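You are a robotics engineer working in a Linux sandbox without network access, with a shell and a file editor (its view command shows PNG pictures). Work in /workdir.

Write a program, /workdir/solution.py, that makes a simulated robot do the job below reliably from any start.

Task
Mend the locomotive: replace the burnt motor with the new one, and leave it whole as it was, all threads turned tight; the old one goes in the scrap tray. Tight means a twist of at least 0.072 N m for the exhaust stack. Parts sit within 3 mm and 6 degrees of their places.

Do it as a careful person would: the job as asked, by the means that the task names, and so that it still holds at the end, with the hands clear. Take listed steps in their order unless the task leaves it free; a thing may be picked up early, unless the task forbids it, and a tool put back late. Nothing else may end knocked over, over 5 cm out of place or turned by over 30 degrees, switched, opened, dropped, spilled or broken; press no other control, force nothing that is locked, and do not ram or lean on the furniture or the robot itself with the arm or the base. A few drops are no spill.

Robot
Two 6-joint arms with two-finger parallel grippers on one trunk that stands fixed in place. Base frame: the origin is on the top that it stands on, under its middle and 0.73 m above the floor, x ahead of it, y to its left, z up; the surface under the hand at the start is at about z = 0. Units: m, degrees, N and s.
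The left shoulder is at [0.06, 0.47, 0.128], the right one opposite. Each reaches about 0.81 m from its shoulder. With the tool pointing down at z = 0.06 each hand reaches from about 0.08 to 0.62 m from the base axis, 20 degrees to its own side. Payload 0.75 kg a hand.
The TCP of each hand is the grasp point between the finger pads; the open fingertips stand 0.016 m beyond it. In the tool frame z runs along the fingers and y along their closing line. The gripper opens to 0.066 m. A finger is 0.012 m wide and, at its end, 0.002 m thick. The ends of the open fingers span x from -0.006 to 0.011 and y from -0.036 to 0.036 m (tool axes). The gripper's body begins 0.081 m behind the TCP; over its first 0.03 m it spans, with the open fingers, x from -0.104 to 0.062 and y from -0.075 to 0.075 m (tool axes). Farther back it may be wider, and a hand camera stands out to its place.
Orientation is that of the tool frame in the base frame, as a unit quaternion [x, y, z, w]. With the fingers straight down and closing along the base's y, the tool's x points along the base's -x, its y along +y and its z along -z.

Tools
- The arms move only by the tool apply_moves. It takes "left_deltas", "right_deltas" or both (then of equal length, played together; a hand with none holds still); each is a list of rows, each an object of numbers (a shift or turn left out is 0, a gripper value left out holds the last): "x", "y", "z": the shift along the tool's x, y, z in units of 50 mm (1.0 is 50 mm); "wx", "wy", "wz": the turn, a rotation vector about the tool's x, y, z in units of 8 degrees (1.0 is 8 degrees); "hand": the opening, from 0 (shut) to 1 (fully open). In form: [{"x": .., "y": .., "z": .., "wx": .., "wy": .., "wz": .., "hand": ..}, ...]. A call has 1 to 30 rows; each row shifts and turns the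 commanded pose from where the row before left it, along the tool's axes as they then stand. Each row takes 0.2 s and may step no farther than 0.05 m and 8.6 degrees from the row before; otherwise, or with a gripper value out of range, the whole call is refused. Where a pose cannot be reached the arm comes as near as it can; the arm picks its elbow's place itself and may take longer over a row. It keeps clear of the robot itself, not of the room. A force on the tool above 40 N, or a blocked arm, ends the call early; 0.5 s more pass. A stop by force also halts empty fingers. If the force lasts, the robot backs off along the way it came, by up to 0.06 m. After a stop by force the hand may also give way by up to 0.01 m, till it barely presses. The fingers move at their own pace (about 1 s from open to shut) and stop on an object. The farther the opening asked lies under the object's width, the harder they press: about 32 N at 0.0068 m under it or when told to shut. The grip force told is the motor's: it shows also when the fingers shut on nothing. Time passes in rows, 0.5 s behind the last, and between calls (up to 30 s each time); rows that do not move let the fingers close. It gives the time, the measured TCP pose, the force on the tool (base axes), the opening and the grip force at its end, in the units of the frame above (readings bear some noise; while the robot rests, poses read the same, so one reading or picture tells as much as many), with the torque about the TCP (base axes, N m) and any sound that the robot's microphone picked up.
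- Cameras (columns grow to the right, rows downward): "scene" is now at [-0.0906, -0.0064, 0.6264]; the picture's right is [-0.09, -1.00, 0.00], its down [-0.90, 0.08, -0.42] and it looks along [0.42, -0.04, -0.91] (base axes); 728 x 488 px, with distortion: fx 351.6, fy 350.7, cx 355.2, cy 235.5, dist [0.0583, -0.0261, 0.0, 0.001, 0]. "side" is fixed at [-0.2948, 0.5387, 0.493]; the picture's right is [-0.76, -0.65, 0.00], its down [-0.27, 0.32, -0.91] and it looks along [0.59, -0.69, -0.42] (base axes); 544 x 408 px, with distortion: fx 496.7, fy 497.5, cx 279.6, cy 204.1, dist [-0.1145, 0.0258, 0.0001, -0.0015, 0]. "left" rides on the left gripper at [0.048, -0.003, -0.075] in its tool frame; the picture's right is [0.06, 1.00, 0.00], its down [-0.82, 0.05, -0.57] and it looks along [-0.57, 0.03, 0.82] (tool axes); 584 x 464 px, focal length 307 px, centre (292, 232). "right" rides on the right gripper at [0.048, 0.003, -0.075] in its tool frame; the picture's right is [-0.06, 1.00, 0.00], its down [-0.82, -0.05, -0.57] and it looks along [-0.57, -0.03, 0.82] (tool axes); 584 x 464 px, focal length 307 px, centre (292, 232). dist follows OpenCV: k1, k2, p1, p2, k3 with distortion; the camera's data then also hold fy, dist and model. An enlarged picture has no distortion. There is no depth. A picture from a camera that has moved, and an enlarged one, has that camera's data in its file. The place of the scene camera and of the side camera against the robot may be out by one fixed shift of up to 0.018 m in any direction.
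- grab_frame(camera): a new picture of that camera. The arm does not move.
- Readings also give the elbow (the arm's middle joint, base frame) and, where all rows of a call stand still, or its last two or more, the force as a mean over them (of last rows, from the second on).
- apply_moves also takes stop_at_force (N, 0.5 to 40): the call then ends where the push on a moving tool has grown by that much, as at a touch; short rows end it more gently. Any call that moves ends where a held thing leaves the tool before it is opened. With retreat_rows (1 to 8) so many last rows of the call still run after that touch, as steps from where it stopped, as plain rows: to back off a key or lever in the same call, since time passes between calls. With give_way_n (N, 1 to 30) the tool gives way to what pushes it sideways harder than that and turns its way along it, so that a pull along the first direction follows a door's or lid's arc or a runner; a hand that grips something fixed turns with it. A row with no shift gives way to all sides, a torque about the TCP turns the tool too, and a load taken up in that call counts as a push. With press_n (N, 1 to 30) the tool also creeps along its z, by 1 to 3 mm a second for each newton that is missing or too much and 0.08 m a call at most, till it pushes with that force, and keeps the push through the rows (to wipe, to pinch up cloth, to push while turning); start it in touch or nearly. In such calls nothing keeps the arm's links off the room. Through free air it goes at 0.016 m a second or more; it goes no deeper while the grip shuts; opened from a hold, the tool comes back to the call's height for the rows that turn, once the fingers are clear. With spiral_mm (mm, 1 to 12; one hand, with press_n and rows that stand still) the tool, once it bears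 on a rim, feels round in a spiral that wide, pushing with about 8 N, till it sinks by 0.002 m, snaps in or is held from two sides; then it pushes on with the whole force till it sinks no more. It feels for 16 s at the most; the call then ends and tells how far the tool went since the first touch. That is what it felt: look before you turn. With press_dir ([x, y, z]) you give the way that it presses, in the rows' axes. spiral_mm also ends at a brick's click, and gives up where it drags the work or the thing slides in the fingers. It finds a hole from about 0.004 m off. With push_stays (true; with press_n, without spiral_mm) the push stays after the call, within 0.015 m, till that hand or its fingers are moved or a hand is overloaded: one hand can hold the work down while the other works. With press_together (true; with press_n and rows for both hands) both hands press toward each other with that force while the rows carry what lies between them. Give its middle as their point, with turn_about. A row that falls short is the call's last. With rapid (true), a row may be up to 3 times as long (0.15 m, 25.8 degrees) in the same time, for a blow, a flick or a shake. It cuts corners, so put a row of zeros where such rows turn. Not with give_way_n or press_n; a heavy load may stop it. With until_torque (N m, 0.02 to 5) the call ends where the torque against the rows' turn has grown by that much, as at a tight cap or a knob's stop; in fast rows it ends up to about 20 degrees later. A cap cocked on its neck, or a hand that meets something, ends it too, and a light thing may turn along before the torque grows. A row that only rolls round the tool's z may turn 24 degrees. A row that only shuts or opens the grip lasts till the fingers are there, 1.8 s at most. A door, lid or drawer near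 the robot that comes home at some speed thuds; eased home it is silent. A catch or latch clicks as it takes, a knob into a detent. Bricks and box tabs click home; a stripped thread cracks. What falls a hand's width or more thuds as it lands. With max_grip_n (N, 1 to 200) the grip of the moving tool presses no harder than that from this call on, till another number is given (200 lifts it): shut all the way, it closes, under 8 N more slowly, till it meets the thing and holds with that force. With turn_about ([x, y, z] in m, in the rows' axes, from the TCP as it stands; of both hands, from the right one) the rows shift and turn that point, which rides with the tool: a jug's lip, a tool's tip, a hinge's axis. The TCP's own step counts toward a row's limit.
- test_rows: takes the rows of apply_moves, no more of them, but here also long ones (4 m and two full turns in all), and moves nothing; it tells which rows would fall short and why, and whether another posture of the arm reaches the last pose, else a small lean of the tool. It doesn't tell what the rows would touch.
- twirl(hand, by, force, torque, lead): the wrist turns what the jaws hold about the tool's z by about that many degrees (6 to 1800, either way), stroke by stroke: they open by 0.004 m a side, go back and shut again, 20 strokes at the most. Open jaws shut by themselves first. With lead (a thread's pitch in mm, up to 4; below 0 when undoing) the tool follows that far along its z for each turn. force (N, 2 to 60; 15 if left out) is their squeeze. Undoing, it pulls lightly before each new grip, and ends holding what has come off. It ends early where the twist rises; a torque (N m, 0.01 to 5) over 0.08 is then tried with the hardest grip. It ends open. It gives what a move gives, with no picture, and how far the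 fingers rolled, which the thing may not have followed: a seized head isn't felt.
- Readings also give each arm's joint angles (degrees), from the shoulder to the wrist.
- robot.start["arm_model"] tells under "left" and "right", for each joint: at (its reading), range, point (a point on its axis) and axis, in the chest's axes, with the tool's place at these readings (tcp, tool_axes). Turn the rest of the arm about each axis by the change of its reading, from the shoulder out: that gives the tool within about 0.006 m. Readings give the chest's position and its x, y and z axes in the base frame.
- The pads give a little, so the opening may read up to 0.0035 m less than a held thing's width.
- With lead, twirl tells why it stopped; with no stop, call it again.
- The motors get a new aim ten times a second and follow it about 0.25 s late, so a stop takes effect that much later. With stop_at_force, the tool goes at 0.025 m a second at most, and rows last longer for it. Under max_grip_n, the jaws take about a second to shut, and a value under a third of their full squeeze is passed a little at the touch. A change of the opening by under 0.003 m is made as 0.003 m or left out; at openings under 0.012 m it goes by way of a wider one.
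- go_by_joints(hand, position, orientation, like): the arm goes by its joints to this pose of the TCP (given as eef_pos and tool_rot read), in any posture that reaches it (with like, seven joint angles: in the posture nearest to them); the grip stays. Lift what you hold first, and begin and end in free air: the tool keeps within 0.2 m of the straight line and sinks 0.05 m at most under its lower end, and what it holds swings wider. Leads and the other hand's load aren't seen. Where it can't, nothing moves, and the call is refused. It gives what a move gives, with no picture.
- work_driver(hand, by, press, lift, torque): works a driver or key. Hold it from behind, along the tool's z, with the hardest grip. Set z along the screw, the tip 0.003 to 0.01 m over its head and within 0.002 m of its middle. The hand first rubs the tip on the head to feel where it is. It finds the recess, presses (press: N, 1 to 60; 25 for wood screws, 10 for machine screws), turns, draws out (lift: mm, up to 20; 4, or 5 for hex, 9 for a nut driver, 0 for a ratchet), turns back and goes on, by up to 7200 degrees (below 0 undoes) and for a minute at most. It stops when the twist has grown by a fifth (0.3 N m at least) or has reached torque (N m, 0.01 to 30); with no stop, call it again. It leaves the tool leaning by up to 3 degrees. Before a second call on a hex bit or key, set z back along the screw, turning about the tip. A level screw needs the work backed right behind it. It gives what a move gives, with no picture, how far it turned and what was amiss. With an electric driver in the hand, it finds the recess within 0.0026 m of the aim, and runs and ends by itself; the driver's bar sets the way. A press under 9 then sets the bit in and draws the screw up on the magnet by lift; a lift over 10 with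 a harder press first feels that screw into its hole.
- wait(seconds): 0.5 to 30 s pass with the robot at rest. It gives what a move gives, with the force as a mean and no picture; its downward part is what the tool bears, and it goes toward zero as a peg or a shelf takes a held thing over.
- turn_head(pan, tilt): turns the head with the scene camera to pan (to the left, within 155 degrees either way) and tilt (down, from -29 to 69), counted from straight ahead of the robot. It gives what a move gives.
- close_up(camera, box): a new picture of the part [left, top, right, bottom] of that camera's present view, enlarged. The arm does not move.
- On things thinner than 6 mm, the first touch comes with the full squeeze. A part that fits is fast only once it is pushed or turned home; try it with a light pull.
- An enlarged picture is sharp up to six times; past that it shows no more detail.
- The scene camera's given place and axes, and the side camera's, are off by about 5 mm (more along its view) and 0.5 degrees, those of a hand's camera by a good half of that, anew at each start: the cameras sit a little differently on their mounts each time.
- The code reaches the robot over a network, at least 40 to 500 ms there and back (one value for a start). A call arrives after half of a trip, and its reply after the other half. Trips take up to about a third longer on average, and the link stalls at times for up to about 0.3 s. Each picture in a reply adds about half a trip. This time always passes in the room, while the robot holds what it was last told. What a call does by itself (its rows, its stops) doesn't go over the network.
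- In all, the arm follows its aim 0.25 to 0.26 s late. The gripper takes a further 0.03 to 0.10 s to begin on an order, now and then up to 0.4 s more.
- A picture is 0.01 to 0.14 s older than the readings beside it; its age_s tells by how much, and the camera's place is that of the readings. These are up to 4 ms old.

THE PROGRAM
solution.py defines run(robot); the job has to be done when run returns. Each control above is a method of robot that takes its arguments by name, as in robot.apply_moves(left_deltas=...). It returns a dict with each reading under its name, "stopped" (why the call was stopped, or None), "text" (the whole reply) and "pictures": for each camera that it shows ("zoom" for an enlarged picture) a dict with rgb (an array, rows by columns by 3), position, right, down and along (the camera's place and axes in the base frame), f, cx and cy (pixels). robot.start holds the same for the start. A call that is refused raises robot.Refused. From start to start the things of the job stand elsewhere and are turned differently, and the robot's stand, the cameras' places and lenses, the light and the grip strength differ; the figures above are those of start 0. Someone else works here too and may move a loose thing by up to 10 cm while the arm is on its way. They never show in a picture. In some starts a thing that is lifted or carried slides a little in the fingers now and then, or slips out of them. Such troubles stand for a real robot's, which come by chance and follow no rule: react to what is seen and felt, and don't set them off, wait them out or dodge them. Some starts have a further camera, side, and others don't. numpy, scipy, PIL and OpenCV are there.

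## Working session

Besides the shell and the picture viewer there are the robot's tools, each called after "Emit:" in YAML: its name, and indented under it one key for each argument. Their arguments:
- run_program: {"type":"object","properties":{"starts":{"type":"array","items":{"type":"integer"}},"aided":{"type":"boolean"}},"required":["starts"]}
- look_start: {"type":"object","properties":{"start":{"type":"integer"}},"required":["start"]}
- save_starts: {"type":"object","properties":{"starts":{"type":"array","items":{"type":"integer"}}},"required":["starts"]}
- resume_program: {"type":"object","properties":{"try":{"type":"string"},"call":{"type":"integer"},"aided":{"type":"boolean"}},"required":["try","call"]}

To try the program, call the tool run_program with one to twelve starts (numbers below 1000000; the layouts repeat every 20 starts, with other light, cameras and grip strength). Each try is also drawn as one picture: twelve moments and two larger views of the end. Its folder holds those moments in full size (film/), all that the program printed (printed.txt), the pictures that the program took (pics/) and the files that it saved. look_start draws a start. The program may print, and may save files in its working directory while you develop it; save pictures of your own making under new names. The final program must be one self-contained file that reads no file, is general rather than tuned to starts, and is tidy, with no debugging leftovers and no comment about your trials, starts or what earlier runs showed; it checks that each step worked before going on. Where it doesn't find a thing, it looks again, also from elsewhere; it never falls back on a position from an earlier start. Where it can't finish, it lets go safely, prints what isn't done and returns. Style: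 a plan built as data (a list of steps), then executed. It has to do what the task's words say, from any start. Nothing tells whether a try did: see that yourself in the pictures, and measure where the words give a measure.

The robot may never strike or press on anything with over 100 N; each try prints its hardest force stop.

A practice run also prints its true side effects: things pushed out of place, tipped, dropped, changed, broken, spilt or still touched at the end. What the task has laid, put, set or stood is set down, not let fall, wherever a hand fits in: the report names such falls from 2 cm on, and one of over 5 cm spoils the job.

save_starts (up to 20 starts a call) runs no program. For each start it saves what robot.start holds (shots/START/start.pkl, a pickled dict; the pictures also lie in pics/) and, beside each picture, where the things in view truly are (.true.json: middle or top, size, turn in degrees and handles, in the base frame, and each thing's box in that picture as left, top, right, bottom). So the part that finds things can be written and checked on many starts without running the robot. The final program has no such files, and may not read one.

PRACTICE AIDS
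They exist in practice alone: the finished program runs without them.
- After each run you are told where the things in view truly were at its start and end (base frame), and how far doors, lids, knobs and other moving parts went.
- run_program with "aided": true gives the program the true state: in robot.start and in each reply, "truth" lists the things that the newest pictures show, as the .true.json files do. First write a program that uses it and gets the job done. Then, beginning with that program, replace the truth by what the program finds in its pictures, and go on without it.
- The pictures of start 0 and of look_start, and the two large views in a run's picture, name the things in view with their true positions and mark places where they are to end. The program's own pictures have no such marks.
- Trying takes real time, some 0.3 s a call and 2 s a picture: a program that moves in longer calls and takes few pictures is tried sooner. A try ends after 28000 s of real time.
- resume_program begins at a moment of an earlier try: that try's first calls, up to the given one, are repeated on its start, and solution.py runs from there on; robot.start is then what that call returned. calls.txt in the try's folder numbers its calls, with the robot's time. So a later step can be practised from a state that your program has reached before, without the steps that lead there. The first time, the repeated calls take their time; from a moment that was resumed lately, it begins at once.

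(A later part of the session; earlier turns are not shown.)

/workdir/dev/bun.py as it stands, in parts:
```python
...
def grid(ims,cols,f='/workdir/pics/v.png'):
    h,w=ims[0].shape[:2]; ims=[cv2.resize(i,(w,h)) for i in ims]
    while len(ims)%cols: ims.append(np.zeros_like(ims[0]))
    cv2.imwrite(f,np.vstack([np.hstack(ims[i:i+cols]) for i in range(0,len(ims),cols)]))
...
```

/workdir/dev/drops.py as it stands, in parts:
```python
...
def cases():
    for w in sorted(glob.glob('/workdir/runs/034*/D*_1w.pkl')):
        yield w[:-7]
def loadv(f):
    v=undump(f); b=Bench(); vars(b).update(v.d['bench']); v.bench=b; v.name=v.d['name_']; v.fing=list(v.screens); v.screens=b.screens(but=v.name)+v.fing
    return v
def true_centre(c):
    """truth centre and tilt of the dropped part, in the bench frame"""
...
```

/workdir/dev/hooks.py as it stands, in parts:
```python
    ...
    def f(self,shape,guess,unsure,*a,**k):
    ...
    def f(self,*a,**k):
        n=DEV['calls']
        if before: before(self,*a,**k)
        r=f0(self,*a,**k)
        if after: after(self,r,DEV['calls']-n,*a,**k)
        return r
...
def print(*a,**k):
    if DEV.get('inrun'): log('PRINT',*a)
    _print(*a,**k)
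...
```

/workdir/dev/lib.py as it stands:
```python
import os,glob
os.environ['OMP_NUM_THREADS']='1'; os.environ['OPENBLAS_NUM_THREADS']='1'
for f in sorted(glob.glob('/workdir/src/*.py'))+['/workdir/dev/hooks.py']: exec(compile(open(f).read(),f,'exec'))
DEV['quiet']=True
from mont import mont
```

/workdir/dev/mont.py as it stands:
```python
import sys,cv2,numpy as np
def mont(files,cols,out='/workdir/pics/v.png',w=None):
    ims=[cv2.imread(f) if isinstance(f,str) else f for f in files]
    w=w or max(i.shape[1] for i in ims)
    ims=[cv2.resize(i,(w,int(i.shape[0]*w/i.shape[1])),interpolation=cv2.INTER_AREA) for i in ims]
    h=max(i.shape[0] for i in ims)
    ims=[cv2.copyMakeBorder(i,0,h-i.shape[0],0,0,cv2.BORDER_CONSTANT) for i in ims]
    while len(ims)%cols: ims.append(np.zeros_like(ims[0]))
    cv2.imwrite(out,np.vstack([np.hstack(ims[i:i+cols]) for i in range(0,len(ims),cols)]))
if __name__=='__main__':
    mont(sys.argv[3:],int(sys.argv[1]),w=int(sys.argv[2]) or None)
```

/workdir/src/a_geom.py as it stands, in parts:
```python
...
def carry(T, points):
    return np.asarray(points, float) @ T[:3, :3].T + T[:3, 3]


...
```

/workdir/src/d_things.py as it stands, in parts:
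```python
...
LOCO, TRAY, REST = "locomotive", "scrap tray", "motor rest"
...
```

```bash
cd /workdir; cat dev/hooks.py dev/drop.py dev/mk.sh dev/r.py dev/drops.py; echo ------; cat dev/t33.py; echo -----; cat dev/t34.py; echo ----; cat dev/t36.py; ls dev
```

```text
# ---- development hooks
import pickle, os, time, traceback, copy
np.set_printoptions(precision=2, suppress=True, linewidth=170)
DEV = dict(calls=0, n=0, pics=0, t0=time.time())
def pr(T): return np.round(np.r_[T[:3,3]*1000,Rotation.from_matrix(T[:3,:3]).as_euler('xyz',degrees=True)],1)
_print=print
def log(*a):
    if DEV.get('stdout'): _print(*a)
    else:
        with open('log.txt','a') as f: _print(f"[{DEV['calls']}]",*a,file=f)
_call=Link.call
def watch(things):
    for t in things:
        if 'centre' in t:
            was=DEV.setdefault('seen',{}).get(t['name']); DEV['seen'][t['name']]=t
            if was and t['name'] in('diesel locomotive','scrap tray','motor rest','locomotive leaflet') and (norm(np.subtract(was['centre'],t['centre']))>0.003 or abs(wrap(was['yaw']-t['yaw']))>2): log('MOVED',t['name'],was['centre'],was['yaw'],'->',t['centre'],t['yaw'],t['tilt'])
def _call2(self,name,**k):
    DEV['calls']+=1
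    r=_call(self,name,**k)
    if name in('grab_frame','close_up'): DEV['pics']+=1
    if r.get('truth'): DEV['truth']=r['truth']; watch(r['truth'])
    if r.get('stopped'): log('STOPPED',name,r['stopped'])
    job=DEV.get('job')
    if job and 'left_eef_pos' in r:
        a=job.arm; sd=a.side; rows=k.get(sd+'_deltas',[])
        with open('trace.txt','a') as f: _print(DEV['calls'],name[:5],len(rows),sd[0],r['time_s'],(np.array(r[sd+'_eef_pos'])*1000).round(1),'F',r[sd+'_ft_force'],'T',r[sd+'_torque'],'w',r[sd+'_gripper_width'],r[sd+'_grip_force'],'q',np.array(r[sd+'_joint angles'])[JOINTS],'aim',np.degrees(a.aim).round(1),job.held or '',tstr(job.held) if job.held else '',file=f)
    extra=[l for l in r['text'].split('\n') if not l.startswith(('left_','right_','time_s','chest','head pan','left joints','right joints','taken','mean force')) and 'times; it has' not in l and l.strip()]
    if extra: log('TEXT',name,extra)
    return r
Link.call=_call2
def truth(name):
    for t in DEV.get('truth',[]):
        if t['name'].endswith(name) and 'centre' in t: return t
def tstr(name):
    t=truth(name)
    return '' if t is None else f"T{np.round(np.array(t['centre'])*1000).astype(int)}y{t['yaw']:.0f}t{t['tilt']}"
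def overlay(v,items,z=1.5):
    im=cv2.resize(v.rgb[:,:,::-1],None,fx=z,fy=z,interpolation=cv2.INTER_CUBIC)
    for k,(m,T) in enumerate(items):
        P,_,_=v.outline(m,T,2.0); uv=(v.project(carry(T,P))+0.5)*z-0.5
        col=[(255,0,255),(255,255,0),(0,255,0),(0,0,255)][k%4]
        for a in np.round(uv).astype(int): im[a[1],a[0]]=col
    return im
def dump(v,name,**k):
    pickle.dump(dict(jpg=cv2.imencode('.jpg',v.rgb,[1,98,cv2.IMWRITE_JPEG_SAMPLING_FACTOR,cv2.IMWRITE_JPEG_SAMPLING_FACTOR_444])[1],f=v.f,centre=v.centre,camera=v.camera,screens2=[((s.solids,s.lines),T,m) for s,T,m in v.screens],**k),open(name+'.pkl','wb'))
def mkshape(d):
    s=Shape.__new__(Shape); s.__dict__.update(d); return s
def undump(f):
    d=pickle.load(open(f,'rb')); rgb=d['rgb'] if 'rgb' in d else cv2.imdecode(d['jpg'],1)
    v=View(dict(rgb=rgb,f=d['f'],cx=d['centre'][0]+0.5,cy=d['centre'][1]+0.5),d['camera'])
    v.screens=[(mkshape(s),T,m) for s,T,m in d['screens']] if 'screens' in d else [(Shape(*s),T,m) for s,T,m in d['screens2']]; v.d=d
    return v
def sname(shape):
    return next((k for k,s in SHAPES.items() if s is shape),LOCO if shape.solids else 'fingers')
def logged(kind):
    f0=getattr(View,kind)
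    def f(self,shape,guess,unsure,*a,**k):
        q=DEV.get('quiet'); DEV['quiet']=True; t=time.process_time()
        try: r=f0(self,shape,guess,unsure,*a,**k)
        finally: DEV['quiet']=q
        if not q:
            DEV['n']+=1; name=f"L{DEV['n']:03d}"; d=pr(inv(guess)@r.pose) if kind=='locate' else pr(r.pose); nm=sname(shape)
            log(f"   {name} {kind[0]} {nm.split()[-1][:7]} s={r.score:.2f} c={r.colour:.2f} v={r.seen:.2f} {'' if convincing(r) else 'BAD '}d={d} {tstr(nm)}")
            dump(self,name,shape=(shape.solids,shape.lines),guess=guess,unsure=unsure,fit=tuple(r),name_=nm,truth=DEV.get('truth'))
        return r
    setattr(View,kind,f)
logged('locate'); logged('sweep')
def show(a,tag=''):
    log(tag,'t',a.link.reading['time_s'],pr(a.tool@pose(turn=np.diag([-1.,1,-1]))),'F',a['ft_force'],'Tq',a['torque'],'w',a.width,a['grip_force'],'q6',a['joint angles'][6])
def around(cls,name,after=None,before=None):
    f0=getattr(cls,name)
    def f(self,*a,**k):
        n=DEV['calls']
        if before: before(self,*a,**k)
        r=f0(self,*a,**k)
        if after: after(self,r,DEV['calls']-n,*a,**k)
        return r
    setattr(cls,name,f)
around(Arm,'settle',lambda s,r,n,T,*a:log('   settle',n,pr(inv(T)@s.tool)))
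around(Arm,'shut',lambda s,r,n,*a:log('   shut',s.width,s['grip_force']))
around(Arm,'calibrate',lambda s,r,n,*a:log('   calib',round(r[1],2),pr(r[0]),np.degrees(s.bias).round(1),pr(s.mount)))
_bear=Arm.bear_down
def _bear2(self,*a,**k):
    r=_bear(self,*a,**k)
    DEV.setdefault('trace',[]).append(f"{self.tool[2,3]*1000:.1f}/{r[1]:.0f}")
    return r
Arm.bear_down=_bear2
for _n in ('lower','press'):
    around(Arm,_n,lambda s,r,n,*a,_n=_n:log('   '+_n,r,' '.join(DEV.pop('trace',[]))))
_follow=Arm.follow
def _follow2(self,path,*a,**k):
    r=_follow(self,path,*a,**k)
    if DEV.get('fol'): log('      follow want',np.degrees(path[-1]-path[0]),'short',np.degrees(path[-1]-self.q),'lag',np.degrees(self.lag[:,:3]).ravel())
    return r
Arm.follow=_follow2
for _n in ('find','search','reach_for','lift','offer','confirm','release','recover'):
    around(Job,_n,None,lambda s,*a,_n=_n,**k:log(' ',_n,s.arm.side,*[x for x in a if isinstance(x,str)]))
around(Job,'free_spot',lambda s,r,n,*a:log('  spot',pr(r)))
def after_recover(s,r,n):
    if DEV.get('truth') is not None and not s.held:
        s.link.picture('scene'); log('   TRUTH',*[f"{k.split()[-1]}{tstr(k)}" for k in list(PARTS)+[LOCO]])
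around(Job,'recover',after_recover)
def save_state(job,k):
    arms=[{n:v for n,v in vars(a).items() if n!='link'} for a in job.arms]
    rest={n:v for n,v in vars(job).items() if n not in('link','arms','arm','bench')}
    pickle.dump(dict(calls=DEV['calls'],arms=arms,arm=job.arms.index(job.arm),bench=vars(job.bench),rest=rest,start={k:v for k,v in job.link.robot.start.items()} if k==0 else None),open(f'S{k}.pkl','wb'))
def load_state(robot,folder,k,origin=None):
    st=pickle.load(open(f'/workdir/runs/{origin or folder}/S0.pkl','rb'))['start']; d=pickle.load(open(f'/workdir/runs/{folder}/S{k}.pkl','rb'))
    class R:
        start=st; Refused=robot.Refused
        def __getattr__(s,n): return getattr(robot,n)
    job=Job(R()); job.link.reading=robot.start; save_state(job,0)
    for a,v in zip(job.arms,d['arms']): vars(a).update(v)
    job.arm=job.arms[d['arm']]; vars(job.bench).update(d['bench']); vars(job).update(d['rest']); DEV['calls']=d['calls']
    job.arm.call('wait',seconds=0.5)
    return job
def print(*a,**k):
    if DEV.get('inrun'): log('PRINT',*a)
    _print(*a,**k)
around(Arm,'roll',lambda s,r,n,to,**k:log('   roll',round(to),r,'q6',s['joint angles'][6],'Tq',s['torque'][2],'Fz',s['ft_force'][2],(s.tool[:3,3]*1000).round(1),tstr(STACK)))
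around(Job,'over_seat',lambda s,r,n:log('   over_seat',round(r*1000,1),pr(inv(s.bench.seat(s.held))@s.arm.tool@s.in_hand)))
around(Job,'well_held',lambda s,r,n:r or log('   NOT well held',pr(s.in_hand@PARTS[s.held].grip)))
def run(robot):
    DEV['inrun']=True
    first=DEV.get('resume',(0,0))[1]
    job=load_state(robot,*DEV['resume']) if first else Job(robot)
    DEV['job']=job
    try:
        for k,entry in enumerate(PLAN):
            if k<first: continue
            save_state(job,k); log('=== STEP',k,entry[0],'sim',job.link.reading['time_s'],'real',round(time.time()-DEV['t0']),'pics',DEV['pics'])
            if not attempt(job,*entry):
                print('GAVE UP at',entry[0]); break
            if k==DEV.get('last'): save_state(job,k+1); break
        else: print('DONE')
    except Exception:
        log(traceback.format_exc()); print(traceback.format_exc()[-200:])
    log('END sim',job.link.reading['time_s'],'real',round(time.time()-DEV['t0']),'pics',DEV['pics'])

# ---- injected drops
RNG=np.random.default_rng()
_send=Arm.send
def _send2(self,rows,**o):
    job=DEV.get('job')
    if job and job.held and DEV.get('drop') is not None and self is job.arm:
        for k,r in enumerate(rows):
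            DEV['drop']-=50*norm([r.get('x',0),r.get('y',0),r.get('z',0)])
            if DEV['drop']<=0:
                DEV['drop']=None; name=job.held
                rows=[dict(r) for r in rows[:k+3]]; rows[k]['hand']=1.0 if self.width>0.04 else float((self.width+0.025)/FULL_OPENING)
                _send(self,rows+[STILL]*2); _send(self,[{'hand':0.0},STILL]); self.aim=self.q
                DEV['drops']=DEV.get('drops',0)+1
                log('INJECTED',name,pr(self.tool@job.in_hand),'w',self.width)
                return 'the held thing left the tool'
    return _send(self,rows,**o)
Arm.send=_send2
#!/bin/bash
cd /workdir; cat src/*.py dev/hooks.py "$@" > solution.py; python3 -m py_compile solution.py
DEV['resume']=('027_start12',11)
from bun import *
import re
FULL={'burnt motor':'burnt motor','new motor':'new motor'}
def cases():
    for w in sorted(glob.glob('/workdir/runs/034*/D*_1w.pkl')):
        yield w[:-7]
def loadv(f):
    v=undump(f); b=Bench(); vars(b).update(v.d['bench']); v.bench=b; v.name=v.d['name_']; v.fing=list(v.screens); v.screens=b.screens(but=v.name)+v.fing
    return v
def true_centre(c):
    """truth centre and tilt of the dropped part, in the bench frame"""
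    out=None
    for f in sorted(glob.glob(c+'_*.pkl')):
        d=pickle.load(open(f,'rb')); T={t['name']:t for t in d['truth'] if 'centre' in t}
        if d['name_'] in T and 'diesel locomotive' in T:
            l=T['diesel locomotive']; L=pose(np.array(l['centre'])*[1,1,0],spin('z',l['yaw']))
            out=carry(d['bench']['at'][LOCO]@inv(L),T[d['name_']]['centre']),T[d['name_']]['tilt']
    return out
------
from drops import *
from scipy.ndimage import gaussian_filter, maximum_filter
WOOD=np.array([190,145,95.])
HUES={STACK:('dark',9),OLD_MOTOR:('dark',13),NEW_MOTOR:('blue',5),BATTERY:('green',14),CLIP:('white',16),BONNET:('yellow',28)}
C2=dict(COLOURS,dark=lambda r,g,b:ramp(r+g+b,300,60),white=lambda r,g,b:ramp(b/r,0.6,0.75)*ramp(r+g+b,220,450))
def strays(v,colour,size,last):
    x,y=np.meshgrid(np.arange(-0.15,0.65,0.003),np.arange(-0.55,0.55,0.003))
    table=np.c_[x.ravel(),y.ravel(),np.zeros(x.size)]
    paper=v.bench.paper
    ok=(table[:,0]<np.interp(table[:,1],paper[:,1],paper[:,0]))&(norm(table,axis=1)>0.055)&(norm(table[:,:2]-v.camera[:2,3],axis=1)<1.5*v.camera[2,3])
    ok[ok]=v.in_sight(table[ok],[(s,T,3*MM) for s,T,m in v.screens]); seen=ok.reshape(x.shape)
    rgb=cv2.remap(v.image,v.project(table).astype(np.float32).reshape(*x.shape,2),None,cv2.INTER_LINEAR)
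    rgb=rgb*WOOD/np.median(rgb[seen],axis=0)
    ev=C2[colour](*cv2.split(rgb+6))*seen
    s=size/3*0.7
    near=gaussian_filter(ev,s)/np.maximum(gaussian_filter(seen*1.0,s),0.6); wide=gaussian_filter(ev,2.5*s)/np.maximum(gaussian_filter(seen*1.0,2.5*s),0.3)
    r=near-wide*0.9
    r=r/(1+(np.hypot(x-last[0],y-last[1])/0.25)**2)
    peak=(r==maximum_filter(r,int(size)))&(r>0.05)
    P=table[peak.ravel()]; o=np.argsort(-r[peak])
    return P[o],r[peak][o],ev
if __name__=='__main__':
  for c in cases():
    tc=true_centre(c); out=[]
    for f in sorted(glob.glob(c+'_*[ws].pkl')):
        v=loadv(f); t=time.time(); P,r,ev=strays(v,*HUES[v.name],v.d['last'][:3,3])
        g=v.on_level(v.project(tc[0][None])[0],0)
        d=norm(P-g,axis=1); k=np.where(d<(0.06 if v.name==BONNET else 0.035))[0]
        out.append(f"{k[0]}/{len(P)} r{r[k[0]]:.2f} d{d[k[0]]*1000:.0f}" if len(k) else f'-/{len(P)}')
    print(c[23:],v.name.split()[-1],(carry(inv(v.bench.at[LOCO]),tc[0])*1000).round().astype(int),tc[1],'|',' | '.join(out),round(time.time()-t,1))
-----
from t33 import *
import sys
def resting(down):
    return Rotation.align_vectors([[0,0,-1]],[down])[0].as_matrix()
DOWN={STACK:[(0,0,-1),(1,0,0)],BONNET:[(0,0,-1),(0,1,0),(0,-1,0),(0,0,1),(1,0,0),(-1,0,0)],BATTERY:[(0,0,-1),(0,1,0),(1,0,0),(0,0,1)],CLIP:[(0,0,-1),(0.75,0,-0.66),(0,1,0),(0,0,1)],
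 OLD_MOTOR:[(0,0,-1),(0,0.7,-0.7),(0,-0.7,-0.7),(0,1,0)]}
DOWN[NEW_MOTOR]=DOWN[OLD_MOTOR]
def tumbled(self,shape,place,radius,rests,top,N=500):
    rng=np.random.default_rng(0); pixel=self.project(place); found=[]
    size=norm(shape.corners-shape.middle,axis=1).mean()
    blur=0.14*size*self.f/norm(place-self.camera[:3,3])
    tries=[(spin('z',yaw)@rest,0) for rest in rests for yaw in range(0,360,15)]+list(zip(Rotation.random(N,rng=rng).as_matrix(),rng.uniform(0,top,N)))
    for turn,floor in tries:
        height=floor-((shape.corners-shape.middle)@turn[2]).min()
        T=pose(self.on_level(pixel,height),turn)@pose(-shape.middle)
        points,ways=shape.edge_points(carry(inv(T),self.camera[:3,3]),blur/self.f)
        ok=~shape.hides(carry(inv(T),self.camera[:3,3]),points)
        P,paint=shape.face_points(80); painted={n:P[paint==n] for n in COLOURS if (paint==n).any()}
        trials=np.tile(T,(150,1,1)); trials[:,:2,3]+=rng.normal(size=(150,2))*radius/2
        m=self.likeness(points[ok][::2],ways[ok][::2],painted,inv(self.camera)@trials,blur)
        found.append((m.max(),trials[m.argmax()]))
    order=sorted(range(len(found)),key=lambda k:-found[k][0])
    un=spread(0.15*size/MM,0.15*size/MM,9,9)
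    fits=sorted((self.locate(shape,found[k][1],un,2,0) for k in order[:24]),key=merit_of)
    fits=sorted((self.locate(shape,f.pose,un*0.7,3,6) for f in fits[-4:]),key=merit_of)
    return fits[-1],order[:24]
RAD={STACK:12,OLD_MOTOR:16,NEW_MOTOR:28,BATTERY:14,CLIP:18,BONNET:35}
if __name__=='__main__':
  SHAPES[OLD_MOTOR]=motor('black','black')
  res={}
  for i,c in enumerate(cases()):
    if i%2!=int(sys.argv[1]): continue
    tc=true_centre(c); out=[]
    for f in sorted(glob.glob(c+'_*w.pkl'))[:2]:
        v=loadv(f); P,r,ev=strays(v,*HUES[v.name],v.d['last'][:3,3])
        g=v.on_level(v.project(tc[0][None])[0],0)
        d=norm(P-g,axis=1); k=np.where(d<(0.06 if v.name==BONNET else 0.035))[0]
        seed=P[k[0]] if len(k) else g+[0.01,0.01,0]
        fz=f.replace('1w','2z').replace('3w','4z')
        if not os.path.exists(fz): continue
        z=loadv(fz); t=time.process_time(); shape=SHAPES[v.name]
        fit,order=tumbled(z,shape,seed,RAD[v.name]*MM,[resting(d) for d in DOWN[v.name]],0.045 if tc[0][2]>0.04 and v.name!=BONNET else 0.01)
        res[fz]=tuple(fit)
        out.append(f"s{fit.score:.2f} c{fit.colour:.2f} v{fit.seen:.2f} d{norm(carry(fit.pose,shape.middle)-tc[0])*1000:.0f} t{lean(fit.pose):.0f} {time.process_time()-t:.0f}s")
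    print(c[23:],v.name.split()[-1],tc[1],'|',' | '.join(out),flush=True)
  pickle.dump(res,open(f'/tmp/tumb{sys.argv[1]}.pkl','wb'))
----
from drops import *
res={**pickle.load(open('/tmp/tumb0.pkl','rb')),**pickle.load(open('/tmp/tumb1.pkl','rb'))}
ims=[]
exec(open('t35.py').read().split("ims=[]")[1].split("for f,fit")[0])
shape=SHAPES[BONNET]; M=pose(shape.middle)
for f,fit in res.items():
    v=loadv(f)
    if v.name!=BONNET: continue
    out=[]
    for roll in (0,90,180,270):
        for yaw in (0,180):
            T=fit[0]@M@pose(turn=spin('xz',[roll,yaw]))@inv(M); g=v.locate(shape,T,spread(2,2,2,2),1,2)
            n=len(v.outline(shape,g.pose)[0])*4/v.f*norm(carry(g.pose,shape.middle)-v.camera[:3,3])
            out.append(((1.7*g.score-0.7)*n/0.5,g))
    out.sort(key=lambda o:-o[0]); T=out[0][1].pose
    print(f[23:],[f"{e:.2f}/{lean(g.pose):.0f}" for e,g in out[:4]],round(out[0][1].score,2))
    eye=carry(inv(T),v.camera[:3,3])/MM
    for nm,o,a,b,n in (('+y',(0,28,27),(1,0,0),(0,0,1),(0,1,0)),('+z',(0,0,54),(1,0,0),(0,1,0),(0,0,1)),('+x',(62,0,27),(0,1,0),(0,0,1),(1,0,0)),('-x',(-62,0,27),(0,1,0),(0,0,1),(-1,0,0))):
        if unit(eye-o)@n>0.15:
            im=face(v,T,o,a,b,0,0); cv2.putText(im,f[23:-4]+' '+nm,(5,30),0,0.6,(255,0,255),2); ims.append(im)
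grid(ims[:6],3)
D.pkl
base0.py
bun.py
drop.py
drops.py
dv.py
dz.py
e1.py
e2.py
e3.py
e4.py
e5.py
ext.pkl
geo.py
hooks.py
inner.pkl
kin0.py
lib.py
lv.py
mk.sh
mont.py
plot.py
r.py
rob.py
survey.pkl
t1.py
t10.py
t11.py
t12.py
t13.py
t14.py
t15.py
t16.py
t17.py
t18.py
t19.py
t2.py
t20.py
t21.py
t22.py
t23.py
t24.py
t25.py
t26.py
t27.py
t28.py
t3.py
t30.py
t31.py
t32.py
t33.py
t34.py
t35.py
t36.py
t37.py
t4.py
t5.py
t6.py
t7.py
t8.py
t9.py
v1
vis0.py
x.py
x1.py
x2.py
x3.py
x4.py
x5.py
x6.py
x7.py
x8.py
x9.py
xlib.py
```

```bash
cd /workdir/dev; cat bun.py | head -40; cat x.py; python3 - <<'E'
from drops import *
for c in cases():
    v=loadv(c+'_1w.pkl'); tc=true_centre(c)
    print(c[23:],v.name,(carry(inv(v.bench.at[LOCO]),tc[0])*1000).round(),tc[1],[f[-6:-4] for f in sorted(glob.glob(c+'_*.pkl'))])
E
```

```text
from lib import *
def epts(m,eye,step):
    front=np.r_[m.planes[:,:3]@eye+m.planes[:,3]>0,True]
    a,b=front[m.edges[:,2]],front[m.edges[:,3]]
    edges=m.edges[(a!=b)|(a&b&m.sharp)]
    A,B=m.corners[edges[:,0]],m.corners[edges[:,1]]
    length=norm(unit(A-eye)-unit(B-eye),axis=1)/step+1e-9
    ends=np.cumsum(length); u=np.arange(0.5,length.sum()); k=np.searchsorted(ends,u)
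    t=1-(ends[k]-u)/length[k]
    return edges[k,:2],t,A[k]+(B-A)[k]*t[:,None],unit(B-A)[k]
def bundle(geom,par,free,views,radii,sig=3.0):
    par=dict(par); nf=len(free); N=nf+6*len(views)
    flat=lambda g: np.vstack([p for _,p in g[0]]+list(g[1]))*MM
    for R in radii:
        cache={}; st=[]
        for i,o in enumerate(views):
            a=o.get('args',())
            if a not in cache:
                m=Shape(*geom(par,*a)); cache[a]=(m,[(flat(geom({**par,k:par[k]+0.01},*a))-m.corners)/0.01 for k in free])
            m,dV=cache[a]; v,T=o['v'],o['T']; o['m']=m
            e,t,P,D=epts(m,carry(inv(T),v.camera[:3,3]),3/v.f); ok=v.shows(m,T,P); e,t,P,D=e[ok],t[ok],P[ok],D[ok]
            L=inv(v.camera)@T; C=carry(L,P); uv=v.pixels(C); n=unit(v.pixels(carry(L,P+0.1*MM*D))-uv)[:,::-1]*[-1,1]
            d,w=v.nearest_edges(uv,n,R); r=-d
            g=np.c_[n*v.f/C[:,2:],-(n*C[:,:2]).sum(1)*v.f/C[:,2]**2]@L[:3,:3]
            J=np.zeros((len(e),N)); k=nf+6*i; J[:,k:k+6]=np.c_[g,np.cross(P,g)]
            for j in range(nf): J[:,j]=((dV[j][e[:,0]]*(1-t[:,None])+dV[j][e[:,1]]*t[:,None])*g).sum(1)
            st.append((J,r,w)); good=(w>0.3)&(abs(r)<1); o['q']=(round(good.mean(),2),round(float(np.sqrt(np.mean(r[good]**2))),2))
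        J,r,w=[np.concatenate(x) for x in zip(*st)]; x=np.zeros(N)
        pri=np.r_[np.full(nf,1/sig**2),np.concatenate([np.repeat(1/np.array(o.get('prior',(0.01,0.1)))**2,3) for o in views])]
        for it in range(6):
            rr=r+J@x; sg=max(0.6,R*0.4*0.85**it); W=w/(1+(rr/sg)**2)**2/(sg*sg*4)
            H=J.T@(J*W[:,None])+np.diag(pri); x=-np.linalg.solve(H,J.T@(W*r))
        for j,k in enumerate(free): par[k]+=x[j]
        for i,o in enumerate(views): o['T']=o['T']@twist(x[nf+6*i:nf+6*i+6])
    sd=np.sqrt(np.diag(inv(H)))
    print(', '.join(f'{k}={par[k]:.2f}({sd[j]:.2f})' for j,k in enumerate(free))); print([tuple(map(float,o['q'])) for o in views])
    return par
def ov(v,items,z=1.6,gamma=0.6):
    rgb=v.rgb; v.rgb=((rgb/255.)**gamma*255).astype(np.uint8); im=overlay(v,items,z); v.rgb=rgb; return im
def grid(ims,cols,f='/workdir/pics/v.png'):
def gather(job,name):
    a=job.arm; last=a.tool@job.in_hand; job.held=None
    a.call('wait',seconds=1.5); a.open(FULL_OPENING); a.go(a.stretched(shifted(a.tool,z=max(0.02,0.2-a.tool[2,3]))))
    k=DEV['drops']; n=[0]; got=[None]
    def save(v,kind):
        n[0]+=1; t=truth(name); got[0]=t or got[0]
        v.screens=[(fingers(x.width),x.tool,0.7*MM) for x in job.arms]
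        dump(v,f'D{k:02d}_{n[0]}{kind}',name_=name,truth=DEV.get('truth'),bench=copy.deepcopy(vars(job.bench)),last=last,tool=a.tool)
    try: job.find(LOCO)
    except Trouble as t: log('no loco',t)
    for yaw in (0,120,-120):
        T=pose(last[:3,3]*[1,1,0]+[0,0,0.19],spin('z',a.bearing(last)+yaw))@pose([-0.03,0,0],pointing_down(0))
        T=a.stretched(T)
        if not job.roomy(T): continue
        job.travel(T); save(a.view(),'w')
        if got[0]: save(a.view(np.array([got[0]['centre']])+RNG.normal(size=3)*0.004,0.1 if name==BONNET else 0.06),'z')
    job.withdraw()
    cam=told_camera(job.link.picture('scene')); save(View(job.link.framed('scene',carry(inv(cam),last[None,:3,3]),0.16)),'s')
    t=got[0]; log('LANDED',k,name,t and (np.round(np.array(t['centre'])*1000),t['yaw'],t['tilt']),'in loco frame',t and (carry(inv(job.bench.at[LOCO]),t['centre'])*1000).round(),'from',pr(inv(job.bench.at[LOCO])@last))
    if t:
        T=pose(t['centre'],spin('z',t['yaw']))@pose(-SHAPES[name].middle); job.bench.put(name,T)
    return t
def run(robot):
    DEV['inrun']=True; job=Job(robot); DEV['job']=job
    job.survey(); job.bring_near(NEW_MOTOR)
    w=job.worker()
    for name,step in ((STACK,Job.unscrew),(BONNET,Job.lay_aside),(BATTERY,Job.lay_aside),(CLIP,Job.lay_aside),(OLD_MOTOR,Job.lay_aside),(NEW_MOTOR,None)):
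        try:
            log('=== PART',name)
            if step: attempt(job,name,step,name)
        except Exception: log(traceback.format_exc()); return
    job.bench.full=job.bench.fitted
    order=[OLD_MOTOR,NEW_MOTOR,CLIP,BATTERY,BONNET,STACK]
    for name in order:
        for rep in range(2):
            try:
                log('=== DROP',name)
                job.fetch(name,w)
                side=RNG.choice([-1,1])
                T=job.bench.at[LOCO]@pose([RNG.uniform(-0.03,0.09),side*RNG.uniform(0.015,0.06)*(1 if rep else 1.2),RNG.uniform(0.08,0.13)+(0.02 if name==BONNET else 0)],spin('z',RNG.uniform(-25,25)))
                if name==BONNET: T=job.bench.at[LOCO]@pose([RNG.uniform(0.03,0.09),side*RNG.uniform(0.02,0.06),0.115],spin('z',RNG.uniform(-25,25)))
                job.travel(T@inv(job.in_hand))
                DEV['drop']=1
                job.arm.go(job.bench.at[LOCO]@pose([0,side*0.02,0])@inv(job.bench.at[LOCO])@job.arm.tool,pace=0.01)
            except Trouble as t:
                log('trouble',t); DEV['drop']=None
                if not job.held or job.arm.width>0.005: 
                    job.recover(); break
                try: t=gather(job,name)
                except Trouble as t: log('gather trouble',t); break
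                if not t or t['tilt']>3: break
            except Exception: log(traceback.format_exc()); return
    log('END')
0/D01 burnt motor [-7. 92. 11.] 180 ['1w', '2z', '3w', '4z', '5w', '6z', '7s']
0/D02 motor clip [ 32. 122.  23.] 143 ['1w', '2z', '3w', '4z', '5w', '6z', '7s']
0/D03 battery pack [-129.  -86.    8.] 0 ['1w', '2z', '3w', '4z', '5w', '6z', '7s']
0/D04 engine bonnet [-17. 146.  43.] 144 ['1w', '2z', '3w', '4z', '5w', '6z', '7s']
0/D05 exhaust stack [-366. -863. -720.] 90 ['1w', '2z', '3w', '4z', '5w', '6z', '7s']
11/D01 burnt motor [-69.  73.  14.] 112 ['1w', '2z', '3w', '4z', '5w', '6z', '7s']
11/D02 new motor [71. 55. 11.] 0 ['1w', '2z', '3w', '4z', '5w', '6z', '7s']
11/D03 motor clip [ 90. 116.  15.] 180 ['1w', '2z', '3w', '4z', '5w', '6z', '7s']
11/D04 battery pack [83. 87.  8.] 0 ['1w', '2z', '3w', '4z', '5w', '6z', '7s']
11/D05 engine bonnet [185. 122.  28.] 90 ['1w', '2z', '3w', '4z', '5w', '6z', '7s']
11/D06 exhaust stack [ 77. -50.  18.] 0 ['1w', '2z', '3w', '4z', '5w', '6z', '7s']
16/D01 burnt motor [ -38. -144.   11.] 180 ['1w', '2z', '3w', '4z', '5w', '6z', '7s']
16/D02 new motor [  2. -54.  14.] 68 ['1w', '2z', '3w', '4z', '5w', '6z', '7s']
16/D03 motor clip [ 1. 39. 15.] 180 ['1w', '2z', '3w', '4z', '5w', '6z', '7s']
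16/D04 battery pack [ 15. 106.   8.] 0 ['1w', '2z', '3w', '4z', '5w', '6z', '7s']
16/D05 engine bonnet [130. -93.  27.] 180 ['1w', '2z', '3w', '4z', '5w', '6z', '7s']
19/D01 burnt motor [97. 73. 11.] 0 ['1w', '2z', '3w', '4z', '5w', '6z', '7s']
19/D02 new motor [   9. -106.   11.] 180 ['1w', '2z', '3w', '4z', '5w', '6z', '7s']
19/D03 motor clip [131. 112.  15.] 180 ['1w', '2z', '3w', '4z', '5w', '6z', '7s']
19/D04 battery pack [ 61. -66.   8.] 0 ['1w', '2z', '3w', '4z', '5w', '6z', '7s']
19/D05 engine bonnet [  49. -183.   27.] 180 ['1w', '2z', '3w', '4z', '5w', '6z', '7s']
19/D06 exhaust stack [-34.  53.  10.] 90 ['1w', '2z', '3w', '4z', '5w', '6z', '7s']
2/D01 burnt motor [  62. -120.   14.] 53 ['1w', '2z', '3w', '4z', '5w', '6z', '7s']
2/D02 new motor [-22.  22.  66.] 52 ['1w', '2z', '3w', '4z', '5w', '6z', '7s']
2/D03 motor clip [ 94. -89.  15.] 180 ['1w', '2z', '3w', '4z', '5w', '6z', '7s']
2/D04 battery pack [129.  49.  26.] 90 ['1w', '2z', '3w', '4z', '5w', '6z', '7s']
7/D01 burnt motor [ 22. -55.  11.] 0 ['1w', '2z', '3w', '4z', '5w', '6z', '7s']
7/D02 new motor [-10.  70.  11.] 0 ['1w', '2z', '3w', '4z', '5w', '6z', '7s']
7/D03 battery pack [ 106. -105.   16.] 90 ['1w', '2z', '3w', '4z', '5w', '6z', '7s']
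7/D04 engine bonnet [ 98. 122.  28.] 90 ['1w', '2z', '3w', '4z', '5w', '6z', '7s']
7/D05 exhaust stack [ 4. 31. 49.] 82 ['1w', '2z', '3w', '4z', '5w', '6z', '7s']
8/D01 burnt motor [154. 270.  14.] 53 ['1w', '2z', '3w', '4z', '5w', '6z', '7s']
8/D02 engine bonnet [  77. -143.   48.] 176 ['1w', '2z', '3w', '4z', '5w', '6z', '7s']
```

```bash
cd /workdir/dev; cat lib.py; sed -n 40,60p bun.py; python3 - <<'E'
from drops import *
fs=['2/D02_1w','2/D02_3w','7/D05_1w','7/D05_3w','16/D03_1w','16/D03_3w']
grid([loadv('/workdir/runs/034_start'+f+'.pkl').rgb[:,:,::-1] for f in fs],3)
E
```

```text
import os,glob
os.environ['OMP_NUM_THREADS']='1'; os.environ['OPENBLAS_NUM_THREADS']='1'
for f in sorted(glob.glob('/workdir/src/*.py'))+['/workdir/dev/hooks.py']: exec(compile(open(f).read(),f,'exec'))
DEV['quiet']=True
from mont import mont
def grid(ims,cols,f='/workdir/pics/v.png'):
    h,w=ims[0].shape[:2]; ims=[cv2.resize(i,(w,h)) for i in ims]
    while len(ims)%cols: ims.append(np.zeros_like(ims[0]))
    cv2.imwrite(f,np.vstack([np.hstack(ims[i:i+cols]) for i in range(0,len(ims),cols)]))
def tap(x0,x1,y0,y1,z0,z1,c,h):
    x0,x1=sorted((x0,x1)); y0,y1=sorted((y0,y1))
    return np.vstack([box(x0,x1,y0,y1,z0,z1-h),box(x0+c,x1-c,y0+c,y1-c,z1,z1)[::2]])
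```

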